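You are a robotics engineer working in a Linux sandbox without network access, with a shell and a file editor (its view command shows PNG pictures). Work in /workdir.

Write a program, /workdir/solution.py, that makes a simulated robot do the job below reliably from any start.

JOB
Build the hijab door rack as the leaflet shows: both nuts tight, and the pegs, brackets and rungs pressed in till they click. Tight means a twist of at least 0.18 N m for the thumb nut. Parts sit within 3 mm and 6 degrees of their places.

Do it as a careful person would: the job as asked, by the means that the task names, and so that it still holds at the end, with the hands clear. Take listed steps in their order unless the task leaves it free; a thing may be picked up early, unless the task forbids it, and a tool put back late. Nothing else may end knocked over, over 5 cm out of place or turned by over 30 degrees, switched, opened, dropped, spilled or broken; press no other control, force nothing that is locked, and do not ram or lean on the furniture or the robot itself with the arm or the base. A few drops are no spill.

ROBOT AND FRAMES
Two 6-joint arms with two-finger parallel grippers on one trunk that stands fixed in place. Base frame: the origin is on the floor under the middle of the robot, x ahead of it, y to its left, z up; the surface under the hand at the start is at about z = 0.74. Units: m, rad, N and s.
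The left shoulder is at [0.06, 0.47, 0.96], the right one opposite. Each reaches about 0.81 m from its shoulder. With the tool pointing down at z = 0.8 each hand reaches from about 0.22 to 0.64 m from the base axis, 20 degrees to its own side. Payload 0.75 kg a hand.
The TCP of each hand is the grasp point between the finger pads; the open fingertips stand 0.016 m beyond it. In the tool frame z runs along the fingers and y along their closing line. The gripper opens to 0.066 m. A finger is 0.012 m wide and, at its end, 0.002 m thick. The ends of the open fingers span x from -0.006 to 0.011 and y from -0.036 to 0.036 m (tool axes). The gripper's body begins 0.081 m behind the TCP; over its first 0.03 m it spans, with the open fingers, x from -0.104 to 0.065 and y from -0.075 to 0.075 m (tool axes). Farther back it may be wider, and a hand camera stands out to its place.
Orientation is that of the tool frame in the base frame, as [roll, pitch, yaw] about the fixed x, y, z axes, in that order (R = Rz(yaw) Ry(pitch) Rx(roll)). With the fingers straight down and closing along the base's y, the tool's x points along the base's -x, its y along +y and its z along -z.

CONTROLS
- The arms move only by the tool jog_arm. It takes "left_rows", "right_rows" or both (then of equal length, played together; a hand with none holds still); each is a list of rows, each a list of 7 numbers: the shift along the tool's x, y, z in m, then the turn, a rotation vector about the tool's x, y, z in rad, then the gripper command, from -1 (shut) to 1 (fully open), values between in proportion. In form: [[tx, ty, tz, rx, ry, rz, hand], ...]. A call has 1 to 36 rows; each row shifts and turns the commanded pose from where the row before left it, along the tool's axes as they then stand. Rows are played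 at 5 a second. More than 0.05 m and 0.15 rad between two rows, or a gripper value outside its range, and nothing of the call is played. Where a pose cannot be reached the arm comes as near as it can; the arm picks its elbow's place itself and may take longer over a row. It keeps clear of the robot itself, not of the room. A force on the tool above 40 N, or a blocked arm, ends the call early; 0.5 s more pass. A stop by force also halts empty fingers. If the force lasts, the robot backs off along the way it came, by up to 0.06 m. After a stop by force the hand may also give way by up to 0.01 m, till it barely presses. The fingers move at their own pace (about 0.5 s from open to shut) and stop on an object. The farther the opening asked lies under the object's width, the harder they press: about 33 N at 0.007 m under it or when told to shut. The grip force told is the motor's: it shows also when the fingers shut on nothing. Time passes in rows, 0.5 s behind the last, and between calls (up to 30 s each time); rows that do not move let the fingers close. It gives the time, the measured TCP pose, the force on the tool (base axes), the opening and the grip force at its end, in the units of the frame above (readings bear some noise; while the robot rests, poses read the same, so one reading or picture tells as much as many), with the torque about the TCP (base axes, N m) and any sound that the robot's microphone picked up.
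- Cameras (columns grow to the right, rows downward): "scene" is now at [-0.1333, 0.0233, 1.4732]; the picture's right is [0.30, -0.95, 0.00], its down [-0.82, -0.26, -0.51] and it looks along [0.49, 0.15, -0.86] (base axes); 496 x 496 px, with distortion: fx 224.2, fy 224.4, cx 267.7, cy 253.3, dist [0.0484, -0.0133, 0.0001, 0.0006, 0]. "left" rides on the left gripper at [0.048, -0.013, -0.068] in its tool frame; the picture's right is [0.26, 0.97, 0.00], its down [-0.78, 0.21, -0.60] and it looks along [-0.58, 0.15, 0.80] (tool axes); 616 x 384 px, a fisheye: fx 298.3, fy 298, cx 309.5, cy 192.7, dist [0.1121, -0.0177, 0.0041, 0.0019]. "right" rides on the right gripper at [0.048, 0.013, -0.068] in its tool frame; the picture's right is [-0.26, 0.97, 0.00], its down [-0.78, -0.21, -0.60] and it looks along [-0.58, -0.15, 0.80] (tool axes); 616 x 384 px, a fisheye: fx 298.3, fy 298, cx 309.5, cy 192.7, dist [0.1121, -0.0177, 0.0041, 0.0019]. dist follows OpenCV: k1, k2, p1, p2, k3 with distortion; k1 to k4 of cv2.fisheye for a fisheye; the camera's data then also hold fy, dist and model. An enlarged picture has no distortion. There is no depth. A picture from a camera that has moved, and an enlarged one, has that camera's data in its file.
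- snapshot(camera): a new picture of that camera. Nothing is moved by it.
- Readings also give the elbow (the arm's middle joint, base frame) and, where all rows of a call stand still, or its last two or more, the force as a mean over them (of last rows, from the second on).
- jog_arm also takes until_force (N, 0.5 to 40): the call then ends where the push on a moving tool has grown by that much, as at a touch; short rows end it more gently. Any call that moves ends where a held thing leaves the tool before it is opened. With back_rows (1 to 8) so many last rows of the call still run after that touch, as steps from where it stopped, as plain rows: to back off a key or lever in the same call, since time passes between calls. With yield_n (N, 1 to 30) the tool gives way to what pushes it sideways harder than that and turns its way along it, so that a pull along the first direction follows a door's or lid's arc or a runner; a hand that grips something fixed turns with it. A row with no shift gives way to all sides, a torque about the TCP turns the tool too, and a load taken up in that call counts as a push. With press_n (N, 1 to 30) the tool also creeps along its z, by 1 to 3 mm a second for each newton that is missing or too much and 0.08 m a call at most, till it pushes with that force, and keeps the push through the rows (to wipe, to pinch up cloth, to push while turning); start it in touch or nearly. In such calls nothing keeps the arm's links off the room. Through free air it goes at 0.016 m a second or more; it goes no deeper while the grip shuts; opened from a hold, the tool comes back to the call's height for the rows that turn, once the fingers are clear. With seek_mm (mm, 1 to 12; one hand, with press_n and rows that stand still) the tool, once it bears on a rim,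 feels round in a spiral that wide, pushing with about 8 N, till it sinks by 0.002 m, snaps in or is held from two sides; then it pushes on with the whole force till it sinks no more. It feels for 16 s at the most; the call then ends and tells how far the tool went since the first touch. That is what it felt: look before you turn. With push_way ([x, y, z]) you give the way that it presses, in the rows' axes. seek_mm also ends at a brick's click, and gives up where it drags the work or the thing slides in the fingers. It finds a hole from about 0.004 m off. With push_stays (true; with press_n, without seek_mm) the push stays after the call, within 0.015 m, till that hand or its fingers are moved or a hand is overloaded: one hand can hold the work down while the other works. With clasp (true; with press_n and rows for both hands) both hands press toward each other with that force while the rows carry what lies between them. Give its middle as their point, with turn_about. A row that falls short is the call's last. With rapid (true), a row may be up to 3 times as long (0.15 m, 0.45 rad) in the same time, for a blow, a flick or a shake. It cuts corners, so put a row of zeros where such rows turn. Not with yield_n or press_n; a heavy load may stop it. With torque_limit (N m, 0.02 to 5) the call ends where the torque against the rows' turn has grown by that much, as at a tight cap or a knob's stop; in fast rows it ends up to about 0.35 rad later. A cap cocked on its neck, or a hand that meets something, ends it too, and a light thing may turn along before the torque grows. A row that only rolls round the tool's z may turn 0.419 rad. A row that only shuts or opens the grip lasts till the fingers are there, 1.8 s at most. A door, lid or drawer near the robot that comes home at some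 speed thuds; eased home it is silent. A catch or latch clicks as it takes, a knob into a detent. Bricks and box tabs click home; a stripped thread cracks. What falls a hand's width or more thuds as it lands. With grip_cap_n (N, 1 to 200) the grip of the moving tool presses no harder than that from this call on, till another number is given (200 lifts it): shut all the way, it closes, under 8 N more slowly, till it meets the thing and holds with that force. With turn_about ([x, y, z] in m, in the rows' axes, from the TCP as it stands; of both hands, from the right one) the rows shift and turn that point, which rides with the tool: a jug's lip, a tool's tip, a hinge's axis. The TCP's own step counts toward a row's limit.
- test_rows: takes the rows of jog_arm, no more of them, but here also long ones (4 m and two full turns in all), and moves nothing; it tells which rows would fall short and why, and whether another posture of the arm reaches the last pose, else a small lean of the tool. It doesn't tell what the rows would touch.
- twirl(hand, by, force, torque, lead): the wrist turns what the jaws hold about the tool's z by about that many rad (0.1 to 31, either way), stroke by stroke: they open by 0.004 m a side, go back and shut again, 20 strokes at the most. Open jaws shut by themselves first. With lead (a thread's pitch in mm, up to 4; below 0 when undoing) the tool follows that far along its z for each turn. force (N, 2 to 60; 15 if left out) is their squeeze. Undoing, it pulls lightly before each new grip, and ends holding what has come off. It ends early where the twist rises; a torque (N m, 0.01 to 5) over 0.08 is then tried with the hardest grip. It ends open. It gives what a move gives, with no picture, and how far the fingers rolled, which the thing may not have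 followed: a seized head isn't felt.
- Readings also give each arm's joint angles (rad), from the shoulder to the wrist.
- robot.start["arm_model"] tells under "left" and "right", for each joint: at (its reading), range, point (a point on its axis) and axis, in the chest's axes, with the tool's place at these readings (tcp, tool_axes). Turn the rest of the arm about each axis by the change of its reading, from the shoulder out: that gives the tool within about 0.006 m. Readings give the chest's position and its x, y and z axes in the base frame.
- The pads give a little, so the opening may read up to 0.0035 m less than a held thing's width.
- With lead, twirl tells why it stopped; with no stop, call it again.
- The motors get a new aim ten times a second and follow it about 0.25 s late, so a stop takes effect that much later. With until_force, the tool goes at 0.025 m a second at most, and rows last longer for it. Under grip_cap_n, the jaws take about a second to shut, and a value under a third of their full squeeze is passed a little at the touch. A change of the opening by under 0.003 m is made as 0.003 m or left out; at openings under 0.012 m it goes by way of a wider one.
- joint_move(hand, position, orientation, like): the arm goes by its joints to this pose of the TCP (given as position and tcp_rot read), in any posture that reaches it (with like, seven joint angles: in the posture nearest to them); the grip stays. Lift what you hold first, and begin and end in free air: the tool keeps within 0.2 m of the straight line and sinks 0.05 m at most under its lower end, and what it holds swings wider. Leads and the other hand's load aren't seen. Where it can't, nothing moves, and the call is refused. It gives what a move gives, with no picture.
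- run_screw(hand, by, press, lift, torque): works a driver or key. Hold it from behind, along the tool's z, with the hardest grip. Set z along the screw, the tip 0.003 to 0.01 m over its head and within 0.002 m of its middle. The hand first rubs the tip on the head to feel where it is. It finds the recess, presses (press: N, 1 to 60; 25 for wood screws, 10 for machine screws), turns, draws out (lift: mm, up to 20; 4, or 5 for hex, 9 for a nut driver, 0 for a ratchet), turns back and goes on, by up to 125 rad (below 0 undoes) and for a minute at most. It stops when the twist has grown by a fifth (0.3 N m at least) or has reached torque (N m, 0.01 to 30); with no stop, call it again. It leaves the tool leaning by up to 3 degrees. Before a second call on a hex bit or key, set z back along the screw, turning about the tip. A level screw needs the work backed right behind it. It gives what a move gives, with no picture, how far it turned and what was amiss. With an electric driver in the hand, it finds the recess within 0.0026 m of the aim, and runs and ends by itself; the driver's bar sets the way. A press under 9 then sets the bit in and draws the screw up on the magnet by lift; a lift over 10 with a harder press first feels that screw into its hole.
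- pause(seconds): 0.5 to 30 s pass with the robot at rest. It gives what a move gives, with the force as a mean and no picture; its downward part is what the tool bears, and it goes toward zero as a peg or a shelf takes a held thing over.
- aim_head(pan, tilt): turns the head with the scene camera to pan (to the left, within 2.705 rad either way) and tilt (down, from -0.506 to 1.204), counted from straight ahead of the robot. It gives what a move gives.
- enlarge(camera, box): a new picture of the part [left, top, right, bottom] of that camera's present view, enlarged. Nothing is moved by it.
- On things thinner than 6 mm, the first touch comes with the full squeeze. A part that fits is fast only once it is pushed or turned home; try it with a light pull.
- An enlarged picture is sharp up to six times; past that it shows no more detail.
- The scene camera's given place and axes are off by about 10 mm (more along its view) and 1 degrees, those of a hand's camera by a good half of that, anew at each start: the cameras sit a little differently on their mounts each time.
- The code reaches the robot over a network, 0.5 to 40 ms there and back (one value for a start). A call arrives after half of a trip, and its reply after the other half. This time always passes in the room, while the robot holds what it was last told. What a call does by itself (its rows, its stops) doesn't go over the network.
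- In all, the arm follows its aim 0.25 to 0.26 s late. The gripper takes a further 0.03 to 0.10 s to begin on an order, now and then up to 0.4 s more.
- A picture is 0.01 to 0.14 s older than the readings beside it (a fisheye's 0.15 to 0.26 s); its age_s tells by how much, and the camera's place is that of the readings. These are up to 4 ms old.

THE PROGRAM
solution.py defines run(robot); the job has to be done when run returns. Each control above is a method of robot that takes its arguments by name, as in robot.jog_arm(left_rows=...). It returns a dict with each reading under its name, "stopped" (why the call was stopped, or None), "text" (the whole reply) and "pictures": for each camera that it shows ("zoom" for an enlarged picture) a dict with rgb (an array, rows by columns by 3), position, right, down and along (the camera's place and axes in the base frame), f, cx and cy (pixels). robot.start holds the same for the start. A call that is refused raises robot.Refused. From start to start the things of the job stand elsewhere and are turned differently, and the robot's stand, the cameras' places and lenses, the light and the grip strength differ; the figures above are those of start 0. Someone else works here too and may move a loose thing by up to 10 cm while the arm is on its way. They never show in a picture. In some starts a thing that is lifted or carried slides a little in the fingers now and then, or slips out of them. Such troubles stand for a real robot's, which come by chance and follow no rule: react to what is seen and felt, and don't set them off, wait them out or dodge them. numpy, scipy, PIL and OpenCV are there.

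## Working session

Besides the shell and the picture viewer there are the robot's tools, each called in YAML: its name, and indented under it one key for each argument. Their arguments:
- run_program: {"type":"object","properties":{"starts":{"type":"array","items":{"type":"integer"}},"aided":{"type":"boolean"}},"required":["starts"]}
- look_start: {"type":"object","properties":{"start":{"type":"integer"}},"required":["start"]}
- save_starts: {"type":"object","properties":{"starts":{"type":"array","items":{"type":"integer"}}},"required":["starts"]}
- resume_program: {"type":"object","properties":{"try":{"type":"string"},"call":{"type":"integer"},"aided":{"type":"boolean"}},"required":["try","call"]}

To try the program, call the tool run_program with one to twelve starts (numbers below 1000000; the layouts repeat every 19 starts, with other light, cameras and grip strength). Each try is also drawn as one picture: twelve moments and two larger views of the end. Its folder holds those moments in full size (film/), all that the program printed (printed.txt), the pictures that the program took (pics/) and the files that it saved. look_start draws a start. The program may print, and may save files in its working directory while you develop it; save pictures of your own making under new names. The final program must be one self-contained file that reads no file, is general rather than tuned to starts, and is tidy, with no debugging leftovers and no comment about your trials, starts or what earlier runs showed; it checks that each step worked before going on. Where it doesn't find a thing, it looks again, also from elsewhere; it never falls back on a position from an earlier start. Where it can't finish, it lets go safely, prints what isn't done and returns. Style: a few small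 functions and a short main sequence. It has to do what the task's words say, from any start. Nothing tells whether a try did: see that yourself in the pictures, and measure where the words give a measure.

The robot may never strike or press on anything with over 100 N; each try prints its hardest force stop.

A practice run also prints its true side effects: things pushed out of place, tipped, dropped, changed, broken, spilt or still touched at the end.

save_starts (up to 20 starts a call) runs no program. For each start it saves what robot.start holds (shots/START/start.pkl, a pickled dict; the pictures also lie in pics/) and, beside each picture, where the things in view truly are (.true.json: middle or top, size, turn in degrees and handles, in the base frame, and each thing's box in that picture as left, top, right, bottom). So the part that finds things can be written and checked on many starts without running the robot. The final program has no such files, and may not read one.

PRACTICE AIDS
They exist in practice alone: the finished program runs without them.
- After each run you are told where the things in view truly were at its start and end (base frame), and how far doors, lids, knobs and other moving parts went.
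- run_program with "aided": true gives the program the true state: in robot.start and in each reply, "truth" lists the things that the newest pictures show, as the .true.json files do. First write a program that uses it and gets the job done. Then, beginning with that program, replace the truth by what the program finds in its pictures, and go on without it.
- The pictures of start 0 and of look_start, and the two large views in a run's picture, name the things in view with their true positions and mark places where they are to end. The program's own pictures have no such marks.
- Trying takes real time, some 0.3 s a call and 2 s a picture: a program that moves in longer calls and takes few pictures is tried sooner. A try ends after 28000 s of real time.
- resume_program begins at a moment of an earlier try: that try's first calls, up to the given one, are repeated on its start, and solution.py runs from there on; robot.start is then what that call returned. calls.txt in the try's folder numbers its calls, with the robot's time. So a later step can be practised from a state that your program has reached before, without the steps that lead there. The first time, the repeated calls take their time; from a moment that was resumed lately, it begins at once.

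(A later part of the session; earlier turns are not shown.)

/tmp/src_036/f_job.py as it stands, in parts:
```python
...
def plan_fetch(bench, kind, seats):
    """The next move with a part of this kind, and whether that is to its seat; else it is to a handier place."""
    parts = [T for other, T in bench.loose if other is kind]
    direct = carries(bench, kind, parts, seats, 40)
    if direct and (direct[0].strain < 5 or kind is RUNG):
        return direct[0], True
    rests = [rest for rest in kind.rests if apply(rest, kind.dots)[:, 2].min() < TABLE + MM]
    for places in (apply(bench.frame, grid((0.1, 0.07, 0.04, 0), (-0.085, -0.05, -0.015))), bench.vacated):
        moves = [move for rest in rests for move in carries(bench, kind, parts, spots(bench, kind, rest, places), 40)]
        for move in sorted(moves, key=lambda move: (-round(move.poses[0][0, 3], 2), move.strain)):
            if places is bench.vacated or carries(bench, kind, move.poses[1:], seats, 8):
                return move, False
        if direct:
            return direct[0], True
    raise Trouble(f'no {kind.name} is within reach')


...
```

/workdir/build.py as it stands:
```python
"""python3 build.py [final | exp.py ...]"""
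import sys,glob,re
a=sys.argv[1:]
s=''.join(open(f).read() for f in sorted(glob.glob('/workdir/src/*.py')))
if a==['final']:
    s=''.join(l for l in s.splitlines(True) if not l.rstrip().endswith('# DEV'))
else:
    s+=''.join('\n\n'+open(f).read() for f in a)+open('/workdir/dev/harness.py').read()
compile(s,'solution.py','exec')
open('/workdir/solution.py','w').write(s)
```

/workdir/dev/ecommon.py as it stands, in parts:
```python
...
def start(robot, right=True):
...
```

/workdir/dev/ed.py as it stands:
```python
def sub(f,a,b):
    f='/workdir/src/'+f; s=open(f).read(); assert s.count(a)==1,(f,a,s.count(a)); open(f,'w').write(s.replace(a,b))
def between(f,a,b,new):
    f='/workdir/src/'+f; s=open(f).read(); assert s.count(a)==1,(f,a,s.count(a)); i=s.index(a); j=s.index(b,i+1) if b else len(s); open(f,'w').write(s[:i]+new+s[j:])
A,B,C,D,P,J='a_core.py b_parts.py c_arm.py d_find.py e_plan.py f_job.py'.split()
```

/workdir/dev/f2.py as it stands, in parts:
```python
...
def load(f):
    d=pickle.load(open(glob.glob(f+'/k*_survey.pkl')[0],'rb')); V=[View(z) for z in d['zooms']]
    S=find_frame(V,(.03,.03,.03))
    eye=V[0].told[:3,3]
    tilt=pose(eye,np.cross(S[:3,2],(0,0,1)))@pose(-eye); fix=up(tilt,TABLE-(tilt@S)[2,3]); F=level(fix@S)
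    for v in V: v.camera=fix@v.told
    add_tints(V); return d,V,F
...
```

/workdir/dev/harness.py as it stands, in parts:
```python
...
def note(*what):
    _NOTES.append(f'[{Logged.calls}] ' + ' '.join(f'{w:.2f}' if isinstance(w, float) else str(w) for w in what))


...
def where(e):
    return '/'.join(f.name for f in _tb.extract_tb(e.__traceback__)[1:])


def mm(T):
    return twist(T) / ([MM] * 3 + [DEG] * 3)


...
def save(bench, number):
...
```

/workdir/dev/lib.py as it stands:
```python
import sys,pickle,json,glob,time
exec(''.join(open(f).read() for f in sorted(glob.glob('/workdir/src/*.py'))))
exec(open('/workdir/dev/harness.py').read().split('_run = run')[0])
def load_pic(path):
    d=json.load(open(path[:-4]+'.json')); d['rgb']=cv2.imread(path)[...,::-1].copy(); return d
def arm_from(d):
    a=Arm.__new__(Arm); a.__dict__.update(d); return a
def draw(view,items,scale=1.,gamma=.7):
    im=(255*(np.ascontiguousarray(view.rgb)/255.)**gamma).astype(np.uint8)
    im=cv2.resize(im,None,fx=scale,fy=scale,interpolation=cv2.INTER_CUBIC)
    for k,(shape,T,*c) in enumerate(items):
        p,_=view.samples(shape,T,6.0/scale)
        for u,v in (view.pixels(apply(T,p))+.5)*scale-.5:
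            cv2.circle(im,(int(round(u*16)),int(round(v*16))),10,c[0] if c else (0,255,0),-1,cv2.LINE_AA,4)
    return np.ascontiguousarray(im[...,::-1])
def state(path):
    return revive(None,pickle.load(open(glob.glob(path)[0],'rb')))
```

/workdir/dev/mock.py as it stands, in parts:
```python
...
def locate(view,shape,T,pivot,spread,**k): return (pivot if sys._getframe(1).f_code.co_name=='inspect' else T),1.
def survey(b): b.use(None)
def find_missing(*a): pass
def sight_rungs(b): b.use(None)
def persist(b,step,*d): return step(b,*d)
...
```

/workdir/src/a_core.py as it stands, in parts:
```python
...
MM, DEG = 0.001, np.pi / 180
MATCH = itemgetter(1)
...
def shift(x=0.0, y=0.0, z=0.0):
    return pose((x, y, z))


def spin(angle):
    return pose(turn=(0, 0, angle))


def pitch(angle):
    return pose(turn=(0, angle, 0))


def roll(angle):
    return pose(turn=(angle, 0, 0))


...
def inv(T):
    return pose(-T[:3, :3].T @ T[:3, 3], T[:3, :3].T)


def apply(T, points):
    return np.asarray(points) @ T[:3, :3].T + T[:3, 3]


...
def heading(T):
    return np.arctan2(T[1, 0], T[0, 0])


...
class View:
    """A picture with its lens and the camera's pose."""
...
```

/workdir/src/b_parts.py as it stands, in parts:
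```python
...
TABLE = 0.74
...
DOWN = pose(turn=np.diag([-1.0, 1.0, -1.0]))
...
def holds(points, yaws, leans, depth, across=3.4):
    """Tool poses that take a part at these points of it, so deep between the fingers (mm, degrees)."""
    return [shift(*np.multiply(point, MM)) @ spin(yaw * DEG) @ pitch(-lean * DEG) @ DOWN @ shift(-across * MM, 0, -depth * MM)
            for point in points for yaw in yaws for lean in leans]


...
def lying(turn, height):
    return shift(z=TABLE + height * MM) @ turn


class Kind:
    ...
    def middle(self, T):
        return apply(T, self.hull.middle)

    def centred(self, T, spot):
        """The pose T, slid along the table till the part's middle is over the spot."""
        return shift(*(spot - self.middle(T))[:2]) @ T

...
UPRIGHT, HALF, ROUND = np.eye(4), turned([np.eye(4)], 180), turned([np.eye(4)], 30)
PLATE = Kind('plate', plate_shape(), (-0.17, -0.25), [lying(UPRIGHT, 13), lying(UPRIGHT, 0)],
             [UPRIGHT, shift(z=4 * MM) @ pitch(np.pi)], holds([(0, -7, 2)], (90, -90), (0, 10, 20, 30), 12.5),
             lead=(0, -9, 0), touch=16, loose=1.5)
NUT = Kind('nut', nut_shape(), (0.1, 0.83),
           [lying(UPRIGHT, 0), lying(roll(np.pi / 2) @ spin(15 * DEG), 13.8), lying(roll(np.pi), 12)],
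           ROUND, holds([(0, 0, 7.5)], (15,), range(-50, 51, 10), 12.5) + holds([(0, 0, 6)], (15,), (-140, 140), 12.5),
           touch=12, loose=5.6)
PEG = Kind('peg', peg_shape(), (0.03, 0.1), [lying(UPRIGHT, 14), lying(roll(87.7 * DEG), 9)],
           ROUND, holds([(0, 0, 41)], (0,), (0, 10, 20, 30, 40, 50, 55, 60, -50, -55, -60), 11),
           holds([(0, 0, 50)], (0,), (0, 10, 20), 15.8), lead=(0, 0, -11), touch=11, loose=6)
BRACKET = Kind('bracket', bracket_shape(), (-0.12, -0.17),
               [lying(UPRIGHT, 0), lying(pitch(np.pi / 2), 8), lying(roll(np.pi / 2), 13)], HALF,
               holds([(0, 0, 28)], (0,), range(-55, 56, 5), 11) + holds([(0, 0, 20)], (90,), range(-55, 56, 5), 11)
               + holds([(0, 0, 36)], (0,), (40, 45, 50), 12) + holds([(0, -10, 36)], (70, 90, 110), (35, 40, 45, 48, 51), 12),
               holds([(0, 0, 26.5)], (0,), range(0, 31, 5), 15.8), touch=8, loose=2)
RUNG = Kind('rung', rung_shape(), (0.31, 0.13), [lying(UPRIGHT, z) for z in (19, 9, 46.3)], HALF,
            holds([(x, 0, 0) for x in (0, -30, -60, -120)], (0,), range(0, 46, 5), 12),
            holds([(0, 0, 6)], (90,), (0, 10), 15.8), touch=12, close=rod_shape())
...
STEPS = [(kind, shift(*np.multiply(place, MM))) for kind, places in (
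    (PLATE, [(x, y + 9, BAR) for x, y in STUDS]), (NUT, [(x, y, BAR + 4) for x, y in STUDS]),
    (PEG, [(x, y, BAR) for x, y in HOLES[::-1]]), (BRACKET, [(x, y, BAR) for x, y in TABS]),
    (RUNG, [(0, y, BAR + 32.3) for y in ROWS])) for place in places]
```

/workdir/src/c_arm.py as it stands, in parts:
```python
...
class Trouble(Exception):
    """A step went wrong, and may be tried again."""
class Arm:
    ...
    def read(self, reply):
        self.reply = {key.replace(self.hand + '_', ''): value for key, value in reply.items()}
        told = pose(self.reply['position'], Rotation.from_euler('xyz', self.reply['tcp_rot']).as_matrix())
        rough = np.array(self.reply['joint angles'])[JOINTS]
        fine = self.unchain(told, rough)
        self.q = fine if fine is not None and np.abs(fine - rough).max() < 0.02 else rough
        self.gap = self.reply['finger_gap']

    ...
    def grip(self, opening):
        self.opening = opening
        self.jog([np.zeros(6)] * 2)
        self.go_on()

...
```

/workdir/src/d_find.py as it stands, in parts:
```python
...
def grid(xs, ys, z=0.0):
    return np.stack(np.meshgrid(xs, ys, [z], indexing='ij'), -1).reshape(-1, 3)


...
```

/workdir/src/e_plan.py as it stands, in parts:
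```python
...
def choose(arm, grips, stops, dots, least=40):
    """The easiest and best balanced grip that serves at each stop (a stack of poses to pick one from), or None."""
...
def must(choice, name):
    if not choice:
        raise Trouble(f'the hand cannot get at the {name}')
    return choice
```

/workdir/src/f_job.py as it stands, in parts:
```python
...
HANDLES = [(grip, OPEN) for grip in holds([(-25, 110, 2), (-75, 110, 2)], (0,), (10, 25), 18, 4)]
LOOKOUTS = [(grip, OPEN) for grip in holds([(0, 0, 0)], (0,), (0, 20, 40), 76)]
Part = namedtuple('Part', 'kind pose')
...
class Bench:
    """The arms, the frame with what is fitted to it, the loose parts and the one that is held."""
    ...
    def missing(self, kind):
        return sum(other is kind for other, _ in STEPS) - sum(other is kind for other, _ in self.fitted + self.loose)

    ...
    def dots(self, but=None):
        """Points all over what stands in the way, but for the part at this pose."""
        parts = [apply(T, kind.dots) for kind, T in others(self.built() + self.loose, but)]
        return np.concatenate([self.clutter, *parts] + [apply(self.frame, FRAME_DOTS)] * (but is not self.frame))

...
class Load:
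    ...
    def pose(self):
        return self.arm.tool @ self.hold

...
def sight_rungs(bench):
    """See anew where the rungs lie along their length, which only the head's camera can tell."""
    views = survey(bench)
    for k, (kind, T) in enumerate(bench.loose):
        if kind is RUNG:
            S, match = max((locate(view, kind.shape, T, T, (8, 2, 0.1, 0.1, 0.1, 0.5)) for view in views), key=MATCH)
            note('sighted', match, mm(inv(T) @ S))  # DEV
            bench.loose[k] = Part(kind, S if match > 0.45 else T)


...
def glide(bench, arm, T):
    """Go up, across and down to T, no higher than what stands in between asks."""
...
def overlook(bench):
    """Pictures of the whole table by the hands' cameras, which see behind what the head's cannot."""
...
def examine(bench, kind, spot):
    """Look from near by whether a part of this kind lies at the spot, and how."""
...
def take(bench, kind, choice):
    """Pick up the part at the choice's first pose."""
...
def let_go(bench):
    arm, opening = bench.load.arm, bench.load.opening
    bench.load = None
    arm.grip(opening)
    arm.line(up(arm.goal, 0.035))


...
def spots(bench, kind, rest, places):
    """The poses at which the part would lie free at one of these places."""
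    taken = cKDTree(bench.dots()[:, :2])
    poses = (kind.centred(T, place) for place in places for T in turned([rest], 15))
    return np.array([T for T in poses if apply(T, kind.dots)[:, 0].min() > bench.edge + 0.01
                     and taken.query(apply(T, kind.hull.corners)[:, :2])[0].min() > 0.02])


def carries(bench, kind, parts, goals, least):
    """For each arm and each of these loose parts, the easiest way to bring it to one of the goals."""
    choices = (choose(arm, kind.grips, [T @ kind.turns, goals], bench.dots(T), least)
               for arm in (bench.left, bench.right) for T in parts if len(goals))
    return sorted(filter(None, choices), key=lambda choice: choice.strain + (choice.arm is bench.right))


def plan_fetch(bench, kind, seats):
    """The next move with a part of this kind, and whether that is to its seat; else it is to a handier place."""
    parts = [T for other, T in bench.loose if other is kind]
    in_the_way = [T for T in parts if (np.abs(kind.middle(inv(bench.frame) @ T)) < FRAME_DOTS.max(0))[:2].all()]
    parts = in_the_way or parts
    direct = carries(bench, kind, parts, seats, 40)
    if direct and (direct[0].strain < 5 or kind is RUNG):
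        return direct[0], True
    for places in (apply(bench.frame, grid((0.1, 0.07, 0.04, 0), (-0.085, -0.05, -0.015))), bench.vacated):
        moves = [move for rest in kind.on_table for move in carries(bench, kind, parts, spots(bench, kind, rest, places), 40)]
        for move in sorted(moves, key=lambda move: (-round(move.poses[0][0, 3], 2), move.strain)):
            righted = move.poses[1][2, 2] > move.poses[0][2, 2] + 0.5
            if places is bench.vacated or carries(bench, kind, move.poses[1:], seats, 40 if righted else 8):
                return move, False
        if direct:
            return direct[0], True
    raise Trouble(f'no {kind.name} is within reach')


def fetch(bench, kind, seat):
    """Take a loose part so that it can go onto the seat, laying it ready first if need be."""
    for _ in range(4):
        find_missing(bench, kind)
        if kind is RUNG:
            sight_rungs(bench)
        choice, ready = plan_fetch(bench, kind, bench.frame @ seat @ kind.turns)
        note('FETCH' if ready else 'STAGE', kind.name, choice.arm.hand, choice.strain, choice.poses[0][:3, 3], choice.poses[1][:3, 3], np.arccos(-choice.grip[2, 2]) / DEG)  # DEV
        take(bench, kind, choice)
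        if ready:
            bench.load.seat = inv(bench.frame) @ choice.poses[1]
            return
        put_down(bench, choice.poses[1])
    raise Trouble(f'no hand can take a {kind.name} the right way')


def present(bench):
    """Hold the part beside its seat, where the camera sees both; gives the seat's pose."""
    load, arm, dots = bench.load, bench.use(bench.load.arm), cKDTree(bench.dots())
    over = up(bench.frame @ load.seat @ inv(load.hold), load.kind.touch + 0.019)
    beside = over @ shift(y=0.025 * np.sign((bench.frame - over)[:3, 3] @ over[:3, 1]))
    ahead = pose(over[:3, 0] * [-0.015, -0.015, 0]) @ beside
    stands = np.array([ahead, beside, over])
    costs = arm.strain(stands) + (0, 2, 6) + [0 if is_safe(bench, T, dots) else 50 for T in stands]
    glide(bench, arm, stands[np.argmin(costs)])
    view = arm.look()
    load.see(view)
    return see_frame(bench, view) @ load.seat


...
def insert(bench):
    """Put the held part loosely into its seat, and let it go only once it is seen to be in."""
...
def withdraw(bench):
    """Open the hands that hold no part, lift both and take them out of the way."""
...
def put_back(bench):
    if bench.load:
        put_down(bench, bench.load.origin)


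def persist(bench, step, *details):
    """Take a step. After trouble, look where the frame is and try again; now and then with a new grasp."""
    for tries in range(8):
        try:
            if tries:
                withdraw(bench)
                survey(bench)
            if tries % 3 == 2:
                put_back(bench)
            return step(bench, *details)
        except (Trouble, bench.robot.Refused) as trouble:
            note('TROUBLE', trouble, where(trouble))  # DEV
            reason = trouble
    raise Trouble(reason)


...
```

```bash
cd /workdir && python3 - <<'E'
exec(open('/workdir/dev/ed.py').read())
sub(B,"""holds([(0, 0, 7.5)], (15,), range(-50, 51, 10), 12.5) + holds([(0, 0, 6)], (15,), (-140, 140), 12.5),
           touch=12, loose=5.6)""","""holds([(0, 0, 7.5)], (15,), (*range(-40, 41, 10), -55, 55, -70, 70), 12.5)
           + holds([(0, 0, 6)], (15,), (-145, 145), 12.5), touch=12, loose=5.6)""")
sub(J,"""            righted = move.poses[1][2, 2] > move.poses[0][2, 2] + 0.5
            if places is bench.vacated or carries(bench, kind, move.poses[1:], seats, 40 if righted else 8):
""","""            if places is bench.vacated or carries(bench, kind, move.poses[1:], seats, 8):
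""")
sub(J,"for places in (apply(bench.frame, grid((0.1, 0.07, 0.04, 0), (-0.085, -0.05, -0.015))), bench.vacated):","for places in (apply(bench.frame, YARD), bench.vacated):")
sub(J,"LOOKOUTS =","YARD = grid((0.1, 0.07, 0.04, 0), (-0.085, -0.05, -0.015))\nLOOKOUTS =")
between(J,"def fetch(","def present",'''def topple(bench, T):
    """Turn a nut that lies on its head or its side toward upright, and let it fall on from there."""
    tilt, height = (100, 15.6) if T[2, 2] < -0.5 else (45, 7.6)
    goals = spots(bench, NUT, lying(roll(tilt * DEG) @ spin(15 * DEG), height), apply(bench.frame, YARD + (-0.04, 0.04, 0)))
    choice = must(next(iter(carries(bench, NUT, [T], goals, 40)), None), NUT.name)
    note('TOPPLE STAGE', 'nut', choice.arm.hand, choice.strain, choice.poses[0][:3, 3], choice.poses[1][:3, 3], np.arccos(-choice.grip[2, 2]) / DEG)  # DEV
    take(bench, NUT, choice)
    put_down(bench, choice.poses[1])
    examine(bench, NUT, NUT.middle(bench.loose.pop().pose))


def fetch(bench, kind, seat):
    """Take a loose part so that it can go onto the seat, laying it ready first if need be."""
    for _ in range(6):
        find_missing(bench, kind)
        if kind is RUNG:
            sight_rungs(bench)
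        fallen = [T for other, T in bench.loose if other is kind is NUT and T[2, 2] < 0.5]
        if fallen:
            topple(bench, fallen[0])
            continue
        choice, ready = plan_fetch(bench, kind, bench.frame @ seat @ kind.turns)
        note('FETCH' if ready else 'STAGE', kind.name, choice.arm.hand, choice.strain, choice.poses[0][:3, 3], choice.poses[1][:3, 3], np.arccos(-choice.grip[2, 2]) / DEG)  # DEV
        take(bench, kind, choice)
        if ready:
            bench.load.seat = inv(bench.frame) @ choice.poses[1]
            return
        put_down(bench, choice.poses[1])
    raise Trouble(f'no hand can take a {kind.name} the right way')


''')
sub(J,"note('TOPPLE STAGE', 'nut'","note('STAGE', 'nut'")
sub(J,"""            if tries % 3 == 2:
                put_back(bench)""","""            if bench.load and (bench.load.seat is None or tries % 3 == 2):
                put_back(bench)""")
s=open('/workdir/dev/mock2.py').read()
s=s.replace("rng=np","""def examine(b,kind,spot):
    T=Last[0]; b.loose.append(Part(kind,kind.centred(spin(heading(T))@kind.rests[int(T[2,2]<0)],spot)))
_pd=put_down; Last=[0]
def put_down(b,T): Last[0]=T@spin(-15*DEG) if 0 else T; _pd(b,T)
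rng=np""",1)
open('/workdir/dev/mock2.py','w').write(s)
E
(python3 dev/mock2.py 1 16 nut "[2]" > /tmp/m1.txt 2>&1 & python3 dev/mock2.py 2 16 nut "[1,1,3,4,5]" > /tmp/m2.txt 2>&1; wait); cat /tmp/m1.txt /tmp/m2.txt | cut -c1-160
```

```text
27 2 0s [0.31 0.53] -1 gap 82 TROUBLE the hand cannot get at the nut fetch/topple/must 
30 3 0s [0.38 0.47] -1 gap 7 TROUBLE the hand cannot get at the nut fetch/topple/must 
25 2 0s [0.29 0.44] -1 gap 22 TROUBLE the hand cannot get at the nut fetch/topple/must 
26 3 0s [0.39 0.16] -1 gap 36 TROUBLE the hand cannot get at the nut fetch/topple/must 
26 2 0s [0.4  0.54] -1 gap 76 TROUBLE the hand cannot get at the nut fetch/topple/must 
26 3 0s [0.32 0.54] -1 gap 64 TROUBLE the hand cannot get at the nut fetch/topple/must 
27 2 0s [0.39 0.13] -1 gap 22 TROUBLE the hand cannot get at the nut fetch/topple/must 
30 3 0s [0.49 0.49] -1 gap 16 TROUBLE the hand cannot get at the nut fetch/topple/must 
36 2 0s [0.45 0.48] -1 gap 6 TROUBLE the hand cannot get at the nut fetch/topple/must 
36 3 0s [0.48 0.5 ] -1 gap 12 TROUBLE the hand cannot get at the nut fetch/topple/must 
20 2 0s [0.3  0.47] -1 gap 74 TROUBLE the hand cannot get at the nut fetch/topple/must 
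32 3 0s [0.37 0.24] -1 gap 73 TROUBLE the hand cannot get at the nut fetch/topple/must 
20 2 0s [0.38 0.15] -1 gap 46 TROUBLE the hand cannot get at the nut fetch/topple/must 
34 3 0s [0.37 0.43] -1 gap 17 TROUBLE the hand cannot get at the nut fetch/topple/must 
30 2 0s [0.36 0.34] -1 gap 21 TROUBLE the hand cannot get at the nut fetch/topple/must 
32 3 0s [0.3  0.22] -1 gap 32 TROUBLE the hand cannot get at the nut fetch/topple/must 
36 2 2s [0.44 0.35] 0 gap 8 TROUBLE the hand cannot get at the nut fetch/topple/must 
25 3 0s [0.44 0.29] 0 gap 9 TROUBLE the hand cannot get at the nut fetch/topple/must 
23 2 2s [0.4 0.5] 0 gap 33 TROUBLE the hand cannot get at the nut fetch/topple/must 
23 3 1s [0.31 0.15] 0 gap 33 TROUBLE the hand cannot get at the nut fetch/topple/must 
37 2 0s [0.44 0.48] 0 gap 6 TROUBLE the hand cannot get at the nut fetch/topple/must 
32 3 1s [0.33 0.15] 0 gap 45 TROUBLE the hand cannot get at the nut fetch/topple/must 
26 2 1s [0.39 0.5 ] 1 gap 40 ok FL0/0
20 3 0s [0.38 0.19] -1 gap 46 TROUBLE the hand cannot get at the nut fetch/topple/must 
37 2 0s [0.42 0.15] 0 gap 23 TROUBLE the hand cannot get at the nut fetch/topple/must 
22 3 1s [0.3 0.3] 0 gap 43 TROUBLE the hand cannot get at the nut fetch/topple/must 
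30 2 0s [0.4  0.52] 1 gap 42 ok FL0/0
35 3 1s [0.43 0.33] 0 gap 31 TROUBLE the hand cannot get at the nut fetch/topple/must 
30 2 0s [0.45 0.35] -1 gap 13 TROUBLE the hand cannot get at the nut fetch/topple/must 
22 3 0s [0.5  0.45] 0 gap 19 TROUBLE the hand cannot get at the nut fetch/topple/must 
22 2 0s [0.28 0.47] 0 gap 27 TROUBLE the hand cannot get at the nut fetch/topple/must 
30 3 1s [0.37 0.26] 0 gap 84 TROUBLE the hand cannot get at the nut fetch/topple/must 
```

```bash
cd /workdir && python3 - <<'E'
exec(open('/workdir/dev/ed.py').read())
sub(J,"""    goals = spots(bench, NUT, lying(roll(tilt * DEG) @ spin(15 * DEG), height), apply(bench.frame, YARD + (-0.04, 0.04, 0)))
""","""    places = apply(bench.frame, YARD + (-0.04, 0.04, 0))
    goals = np.concatenate([spots(bench, NUT, lying(pitch(a * DEG) @ spin(-15 * DEG), height), places) for a in (tilt, -tilt)])
""")
s=open('/workdir/dev/mock2.py').read()
s=s.replace("spin(heading(T))@kind.rests[int(T[2,2]<0)]","spin(heading(T[:,2:])+np.pi/2)@kind.rests[int(T[2,2]<0)]")
open('/workdir/dev/mock2.py','w').write(s)
E
(python3 dev/mock2.py 1 16 nut "[2]" > /tmp/m1.txt 2>&1 & python3 dev/mock2.py 2 16 nut "[1,1,3,4,5]" > /tmp/m2.txt 2>&1; wait); cat /tmp/m1.txt /tmp/m2.txt | cut -c1-160
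```

```text
27 2 2s [0.31 0.53] -1 gap 82 ok SL6/145 SL2/70 FL0/0
30 3 0s [0.38 0.47] -1 gap 7 TROUBLE the hand cannot get at the nut fetch/topple/must 
25 2 5s [0.29 0.44] -1 gap 22 ok SL6/145 SL2/70 FL0/0
26 3 6s [0.39 0.16] -1 gap 36 ok SL7/145 SL2/70 FL0/10
26 2 6s [0.4  0.54] -1 gap 76 ok SL6/145 SL2/70 FL0/0
26 3 6s [0.32 0.54] -1 gap 64 ok SL6/145 SL2/70 FL0/10
27 2 3s [0.39 0.13] -1 gap 22 ok SL7/145 SL2/70 FL0/0
30 3 5s [0.49 0.49] -1 gap 16 ok SL6/145 SL2/70 FL0/10
36 2 2s [0.45 0.48] -1 gap 6 ok SL7/145 SL2/70 FL0/0
36 3 3s [0.48 0.5 ] -1 gap 12 ok SL7/145 SL2/70 FL0/10
20 2 2s [0.3  0.47] -1 gap 74 ok SL6/145 SL2/70 FL0/0
32 3 2s [0.37 0.24] -1 gap 73 ok SL6/145 SL2/70 FL0/10
20 2 2s [0.38 0.15] -1 gap 46 ok SL7/145 SL2/70 FL0/0
34 3 3s [0.37 0.43] -1 gap 17 ok SL7/145 SL2/70 FL0/10
30 2 2s [0.36 0.34] -1 gap 21 ok SL6/145 SL2/70 FL0/0
32 3 2s [0.3  0.22] -1 gap 32 ok SL6/145 SL2/70 FL0/10
36 2 1s [0.44 0.35] 0 gap 8 ok SL2/70 FL0/0
25 3 0s [0.44 0.29] 0 gap 9 TROUBLE the hand cannot get at the nut fetch/topple/must 
23 2 1s [0.4 0.5] 0 gap 33 ok SL2/70 FL0/0
23 3 1s [0.31 0.15] 0 gap 33 ok SL3/70 FL0/10
37 2 0s [0.44 0.48] 0 gap 6 TROUBLE the hand cannot get at the nut fetch/topple/must 
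32 3 2s [0.33 0.15] 0 gap 45 ok SL8/70 FL0/10
26 2 2s [0.39 0.5 ] 1 gap 40 ok FL0/0
20 3 6s [0.38 0.19] -1 gap 46 ok SL6/145 SL2/70 FL0/10
37 2 5s [0.42 0.15] 0 gap 23 ok SL2/70 FL0/0
22 3 2s [0.3 0.3] 0 gap 43 ok SL3/70 FL0/10
30 2 1s [0.4  0.52] 1 gap 42 ok FL0/0
35 3 1s [0.43 0.33] 0 gap 31 ok SL8/70 FL0/10
30 2 5s [0.45 0.35] -1 gap 13 ok SL6/145 SL2/70 FL0/0
22 3 1s [0.5  0.45] 0 gap 19 ok SL8/70 FL0/10
22 2 2s [0.28 0.47] 0 gap 27 ok SL8/70 FL0/0
30 3 3s [0.37 0.26] 0 gap 84 ok SL2/70 FL0/10
```

```bash
cd /workdir && python3 - <<'E'
exec(open('/workdir/dev/lib.py').read())
for d in sorted(glob.glob('/workdir/runs/036_*')):
    B=state(d+'/k*_state0.pkl'); s=pickle.load(open(sorted(glob.glob(d+'/k00*_survey.pkl'))[-1],'rb'))
    views=[View(p) for p in s['zooms']]
    for v in views: v.camera=B.levelling@v.told
    out=[];t0=time.time()
    for kind,T in B.loose:
        if kind is RUNG:
            for off in (0,10,-10):
                N=T@shift(off*MM,1*MM)
                S,m=max((locate(v,kind.shape,N,N,(8,2,.1,.1,.1,.5)) for v in views),key=MATCH)
                out.append(f'{mm(inv(T)@S)[0]:.1f}/{m:.2f}')
    print(d[-2:],' '.join(out),f'{time.time()-t0:.0f}s')
E
```

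```text
20 -0.2/0.87 -0.1/0.87 -0.2/0.87 -0.1/0.88 -0.1/0.88 -0.1/0.88 -0.0/0.89 -0.1/0.86 -5.7/0.81 1s
22 -0.0/0.87 5.1/0.80 -0.1/0.86 -0.1/0.88 5.5/0.82 -0.1/0.88 0.1/0.87 0.1/0.87 -5.3/0.80 1s
23 -0.0/0.83 0.1/0.83 -0.2/0.81 -0.0/0.82 0.0/0.81 -0.1/0.82 0.2/0.87 6.1/0.77 -0.0/0.81 1s
25 0.1/0.88 0.1/0.88 -4.9/0.82 0.1/0.87 0.1/0.86 -0.0/0.85 -0.1/0.86 -0.0/0.85 -5.3/0.79 1s
26 -0.0/0.86 0.0/0.86 -5.4/0.80 0.0/0.84 0.0/0.84 -0.0/0.84 -0.1/0.87 -0.1/0.87 -5.5/0.78 1s
27 -0.1/0.88 0.0/0.88 -0.1/0.88 -0.0/0.89 0.0/0.89 -0.0/0.89 0.0/0.90 0.1/0.90 -0.1/0.87 1s
30 0.1/0.86 0.1/0.86 -5.6/0.80 0.0/0.85 5.2/0.78 -0.0/0.85 -0.1/0.88 0.1/0.83 -5.9/0.78 1s
32 0.0/0.85 0.1/0.85 -5.5/0.78 -0.1/0.87 -0.0/0.87 -0.2/0.86 -0.1/0.85 -0.0/0.83 -0.1/0.82 1s
34 0.1/0.86 -0.1/0.85 0.0/0.84 0.0/0.81 0.1/0.81 -5.5/0.74 0.0/0.80 0.0/0.80 -5.4/0.72 1s
35 0.0/0.85 5.1/0.79 -0.0/0.85 -0.2/0.84 -0.2/0.84 -0.3/0.83 0.1/0.84 0.3/0.82 0.2/0.82 1s
36 -0.0/0.86 -0.0/0.86 -5.6/0.79 -0.2/0.87 -0.1/0.87 -5.8/0.81 0.0/0.89 0.1/0.89 -0.0/0.88 1s
37 -0.0/0.88 0.0/0.88 -5.0/0.81 0.0/0.88 0.1/0.88 -0.0/0.88 0.0/0.85 0.0/0.85 -0.1/0.84 1s
```

```bash
cd /workdir && python3 - <<'E'
exec(open('/workdir/dev/ed.py').read())
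sub(J,"""            S, match = max((locate(view, kind.shape, T, T, (8, 2, 0.1, 0.1, 0.1, 0.5)) for view in views), key=MATCH)
""","""            S, match = max((locate(view, kind.shape, S, S, (2, 2, 0.1, 0.1, 0.1, 0.5), 200, 1)
                            for view in views for S in (T @ shift(x * MM) for x in range(-16, 17, 4))), key=MATCH)
""")
E
python3 - <<'E'
exec(open('/workdir/dev/lib.py').read())
for d in sorted(glob.glob('/workdir/runs/036_*'))[::2]:
    B=state(d+'/k*_state0.pkl'); s=pickle.load(open(sorted(glob.glob(d+'/k00*_survey.pkl'))[-1],'rb'))
    views=[View(p) for p in s['zooms']]
    for v in views: v.camera=B.levelling@v.told
    out=[];t0=time.time(); survey=lambda b:views; L=[p for p in B.loose if p.kind is RUNG]
    for off in (0,10,-13):
        B.loose=[Part(k,T@shift(off*MM,1*MM)) for k,T in L]; sight_rungs(B)
        out+=[f'{mm(inv(a.pose)@b.pose)[0]:.1f}' for a,b in zip(L,B.loose)]
    print(d[-2:],' '.join(out),f'{time.time()-t0:.0f}s')
E
cat > dev/e40.py <<'E'
def run(robot):
    bench = Bench(robot)
    persist(bench, get_ready); persist(bench, take_stock); persist(bench, calibrate, bench.left); persist(bench, draw_frame)
    persist(bench, calibrate, bench.right)
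    save(bench, -1)
    rng = np.random.default_rng(int(abs(robot.start['left_position'][0]) * 1e4))

    def drop(kind, place, height, lean):
        T = [T for k, T in bench.loose if k is kind][0]
        choice = min(filter(None, (choose(arm, kind.grips, [T @ kind.turns], bench.dots(T)) for arm in (bench.left, bench.right))), key=lambda c: c.strain)
        take(bench, kind, choice)
        arm = bench.arm
        goal = pose([*apply(bench.frame, place)[:2], TABLE + height], (spin(rng.uniform(-.5, .5)) @ pitch(lean * DEG) @ DOWN)[:3, :3])
        glide(bench, arm, goal)
        note('DROP', kind.name, goal[:3, 3] / MM)
        let_go(bench)

    def again(bench, kind, seat):
        keepers = [p for p in bench.loose if p.kind is kind]
        find_missing(bench, kind)
        note('FOUND', len([p for p in bench.loose if p.kind is kind]) - len(keepers))
        fetch(bench, kind, seat)

    for k, (place, height, lean) in enumerate([((0, -.02, 0), .12, -35), ((-.06, .11, 0), .075, 20), ((-.03, -.03, 0), .13, 40)]):
        try:
            drop(NUT, place, height, lean)
            persist(bench, again, NUT, STEPS[2][1])
            spot = spots(bench, NUT, NUT.rests[0], apply(bench.frame, YARD))[40]
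            put_down(bench, max(spot @ ROUND, key=lambda S: S[:3, 0] @ bench.load.pose[:3, 0]))
            bench.loose.insert(0, bench.loose.pop())
        except Trouble as e:
            note('TROUBLE outer', e, where(e))
            withdraw(bench)
    for kind, n, place, height, lean in [(PEG, 4, (-0.03, 0, 0), .12, 30), (BRACKET, 9, (0.05, 0, 0), .1, 30), (PLATE, 0, (-0.05, 0.07, 0), .08, 20)]:
        try:
            drop(kind, place, height, lean)
            find_missing(bench, kind)
            note('FOUND', kind.name, bench.missing(kind) == 0)
        except Trouble as e:
            note('TROUBLE outer', e, where(e))
            withdraw(bench)
    overlook(bench)
    survey(bench)
E
python3 build.py dev/e40.py
```

```text
20 -0.2 -0.1 -0.0 -0.0 0.0 0.1 0.0 0.1 -0.1 2s
23 -0.0 -0.0 0.2 0.2 -0.2 0.5 0.3 -0.1 0.0 2s
26 -0.0 0.0 -0.1 0.1 -0.1 0.0 0.2 0.1 -0.2 2s
30 0.1 0.0 -0.1 -0.1 -0.1 -0.2 0.0 -0.0 -0.2 2s
34 0.0 0.0 0.2 -0.1 -0.1 0.1 -0.1 -0.0 0.2 2s
36 -0.0 -0.2 0.0 -0.2 -0.3 0.2 -0.1 -0.2 0.3 2s
```

run_program:
  starts: [20,22,25]
  aided: true

```text
start 20: the program ran to its end; ended at 551 s after 372 calls; force stops 1, the hardest at 40 N; side effects: none; picture: runs/037_start20/film.png
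truly, at the start (base frame, m): rack frame middle [0.461, 0.211, 0.755], turned -89.0 degrees; hanging plate middle [0.466, 0.555, 0.755], turned -93.0 degrees; hanging plate middle [0.564, 0.549, 0.755], turned -93.0 degrees; rung bracket middle [0.307, -0.131, 0.761], turned -65.0 degrees; rung bracket middle [0.453, -0.204, 0.761], turned -71.0 degrees; rung bracket middle [0.513, -0.188, 0.761], turned -54.0 degrees; rung bracket middle [0.457, -0.157, 0.761], turned -98.0 degrees; rung bracket middle [0.59, -0.182, 0.761], turned -78.0 degrees; rung bracket middle [0.576, -0.132, 0.761], turned -87.0 degrees; rung middle [0.462, 0.008, 0.759], turned -1.0 degrees; rung middle [0.461, -0.04, 0.759], turned -1.0 degrees; rung middle [0.46, -0.088, 0.759], turned -1.0 degrees; scarf peg middle [0.397, 0.435, 0.773], turned 91.0 degrees; scarf peg middle [0.451, 0.436, 0.773], turned 91.0 degrees; scarf peg middle [0.505, 0.436, 0.773], turned 91.0 degrees; scarf peg middle [0.559, 0.437, 0.773], turned 91.0 degrees
truly, at the end (base frame, m): rack frame middle [0.335, 0.226, 0.755], turned -88.0 degrees; hanging plate middle [0.392, 0.278, 0.75], turned -107.0 degrees; hanging plate middle [0.564, 0.549, 0.755], turned -93.0 degrees; rung bracket middle [0.307, -0.131, 0.761], turned -65.0 degrees; rung bracket middle [0.453, -0.204, 0.761], turned -71.0 degrees; rung bracket middle [0.096, -0.146, 0.054], turned 157.0 degrees; rung bracket middle [0.457, -0.157, 0.761], turned -98.0 degrees; rung bracket middle [0.59, -0.182, 0.761], turned -78.0 degrees; rung bracket middle [0.576, -0.132, 0.761], turned -87.0 degrees; rung middle [0.462, 0.008, 0.759], turned -1.0 degrees; rung middle [0.461, -0.04, 0.759], turned -1.0 degrees; rung middle [0.46, -0.088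, 0.759], turned -1.0 degrees; scarf peg middle [0.359, 0.244, 0.75], turned 93.0 degrees; scarf peg middle [0.45, 0.436, 0.773], turned 91.0 degrees; scarf peg middle [0.504, 0.436, 0.773], turned 91.0 degrees; scarf peg middle [0.558, 0.437, 0.773], turned 91.0 degrees

start 22: the program ran to its end; ended at 618 s after 356 calls; force stops 0; side effects: none; picture: runs/037_start22/film.png
truly, at the start (base frame, m): rack frame middle [0.458, 0.213, 0.755], turned -85.0 degrees; hanging plate middle [0.482, 0.528, 0.755], turned -77.0 degrees; hanging plate middle [0.578, 0.55, 0.755], turned -77.0 degrees; rung bracket middle [0.301, -0.173, 0.761], turned -61.0 degrees; rung bracket middle [0.409, -0.187, 0.761], turned -69.0 degrees; rung bracket middle [0.352, -0.168, 0.761], turned -97.0 degrees; rung bracket middle [0.486, -0.157, 0.761], turned -104.0 degrees; rung bracket middle [0.559, -0.165, 0.761], turned -76.0 degrees; rung bracket middle [0.657, -0.17, 0.761], turned -85.0 degrees; rung middle [0.518, 0.003, 0.759], turned -2.0 degrees; rung middle [0.516, -0.045, 0.759], turned -2.0 degrees; rung middle [0.514, -0.093, 0.759], turned -2.0 degrees; scarf peg middle [0.317, 0.443, 0.773], turned 86.0 degrees; scarf peg middle [0.371, 0.44, 0.773], turned 86.0 degrees; scarf peg middle [0.425, 0.436, 0.773], turned 86.0 degrees; scarf peg middle [0.479, 0.433, 0.773], turned 86.0 degrees
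truly, at the end (base frame, m): rack frame middle [0.366, 0.221, 0.755], turned -90.0 degrees; hanging plate middle [0.482, 0.528, 0.755], turned -77.0 degrees; hanging plate middle [0.431, 0.278, 0.75], turned -38.0 degrees; rung bracket middle [0.301, -0.173, 0.761], turned -61.0 degrees; rung bracket middle [0.409, -0.187, 0.761], turned -69.0 degrees; rung bracket middle [0.352, -0.168, 0.761], turned -97.0 degrees; rung bracket middle [0.295, -0.418, 0.761], turned 180.0 degrees; rung bracket middle [0.559, -0.165, 0.761], turned -76.0 degrees; rung bracket middle [0.657, -0.17, 0.761], turned -85.0 degrees; rung middle [0.518, 0.003, 0.759], turned -2.0 degrees; rung middle [0.516, -0.045, 0.759], turned -2.0 degrees; rung middle [0.514, -0.093, 0.759], turned -2.0 degrees; scarf peg middle [0.315, 0.443, 0.773], turned 86.0 degrees; scarf peg middle [0.369, 0.44, 0.773], turned 86.0 degrees; scarf peg middle [0.423, 0.436, 0.773], turned 86.0 degrees; scarf peg middle [0.477, 0.433, 0.773], turned 86.0 degrees

start 25: the program ran to its end; ended at 1210 s after 829 calls; force stops 4, the hardest at 45 N; side effects: none; picture: runs/037_start25/film.png
truly, at the start (base frame, m): rack frame middle [0.464, 0.217, 0.755], turned -96.0 degrees; hanging plate middle [0.489, 0.575, 0.755], turned -94.0 degrees; hanging plate middle [0.587, 0.569, 0.755], turned -94.0 degrees; rung bracket middle [0.33, -0.185, 0.761], turned -101.0 degrees; rung bracket middle [0.377, -0.187, 0.761], turned -82.0 degrees; rung bracket middle [0.422, -0.176, 0.761], turned -104.0 degrees; rung bracket middle [0.499, -0.149, 0.761], turned -73.0 degrees; rung bracket middle [0.663, -0.085, 0.761], turned -87.0 degrees; rung bracket middle [0.621, -0.193, 0.761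], turned -55.0 degrees; rung middle [0.438, -0.006, 0.759], turned 3.0 degrees; rung middle [0.44, -0.054, 0.759], turned 3.0 degrees; rung middle [0.442, -0.102, 0.759], turned 3.0 degrees; scarf peg middle [0.368, 0.442, 0.773], turned 93.0 degrees; scarf peg middle [0.422, 0.445, 0.773], turned 93.0 degrees; scarf peg middle [0.475, 0.448, 0.773], turned 93.0 degrees; scarf peg middle [0.529, 0.451, 0.773], turned 93.0 degrees
truly, at the end (base frame, m): rack frame middle [0.377, 0.231, 0.755], turned -89.0 degrees; hanging plate middle [0.442, 0.284, 0.751], turned -94.0 degrees; hanging plate middle [0.587, 0.569, 0.755], turned -94.0 degrees; rung bracket middle [0.33, -0.185, 0.761], turned -101.0 degrees; rung bracket middle [0.377, -0.187, 0.761], turned -82.0 degrees; rung bracket middle [0.422, -0.176, 0.761], turned -104.0 degrees; rung bracket middle [0.286, -0.432, 0.761], turned -90.0 degrees; rung bracket middle [0.663, -0.085, 0.761], turned -87.0 degrees; rung bracket middle [0.621, -0.193, 0.761], turned -55.0 degrees; rung middle [0.438, -0.006, 0.759], turned 3.0 degrees; rung middle [0.44, -0.054, 0.759], turned 3.0 degrees; rung middle [0.442, -0.102, 0.759], turned 3.0 degrees; scarf peg middle [0.373, 0.261, 0.75], turned 83.0 degrees; scarf peg middle [0.421, 0.445, 0.773], turned 93.0 degrees; scarf peg middle [0.475, 0.448, 0.773], turned 93.0 degrees; scarf peg middle [0.529, 0.451, 0.773], turned 93.0 degrees
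```

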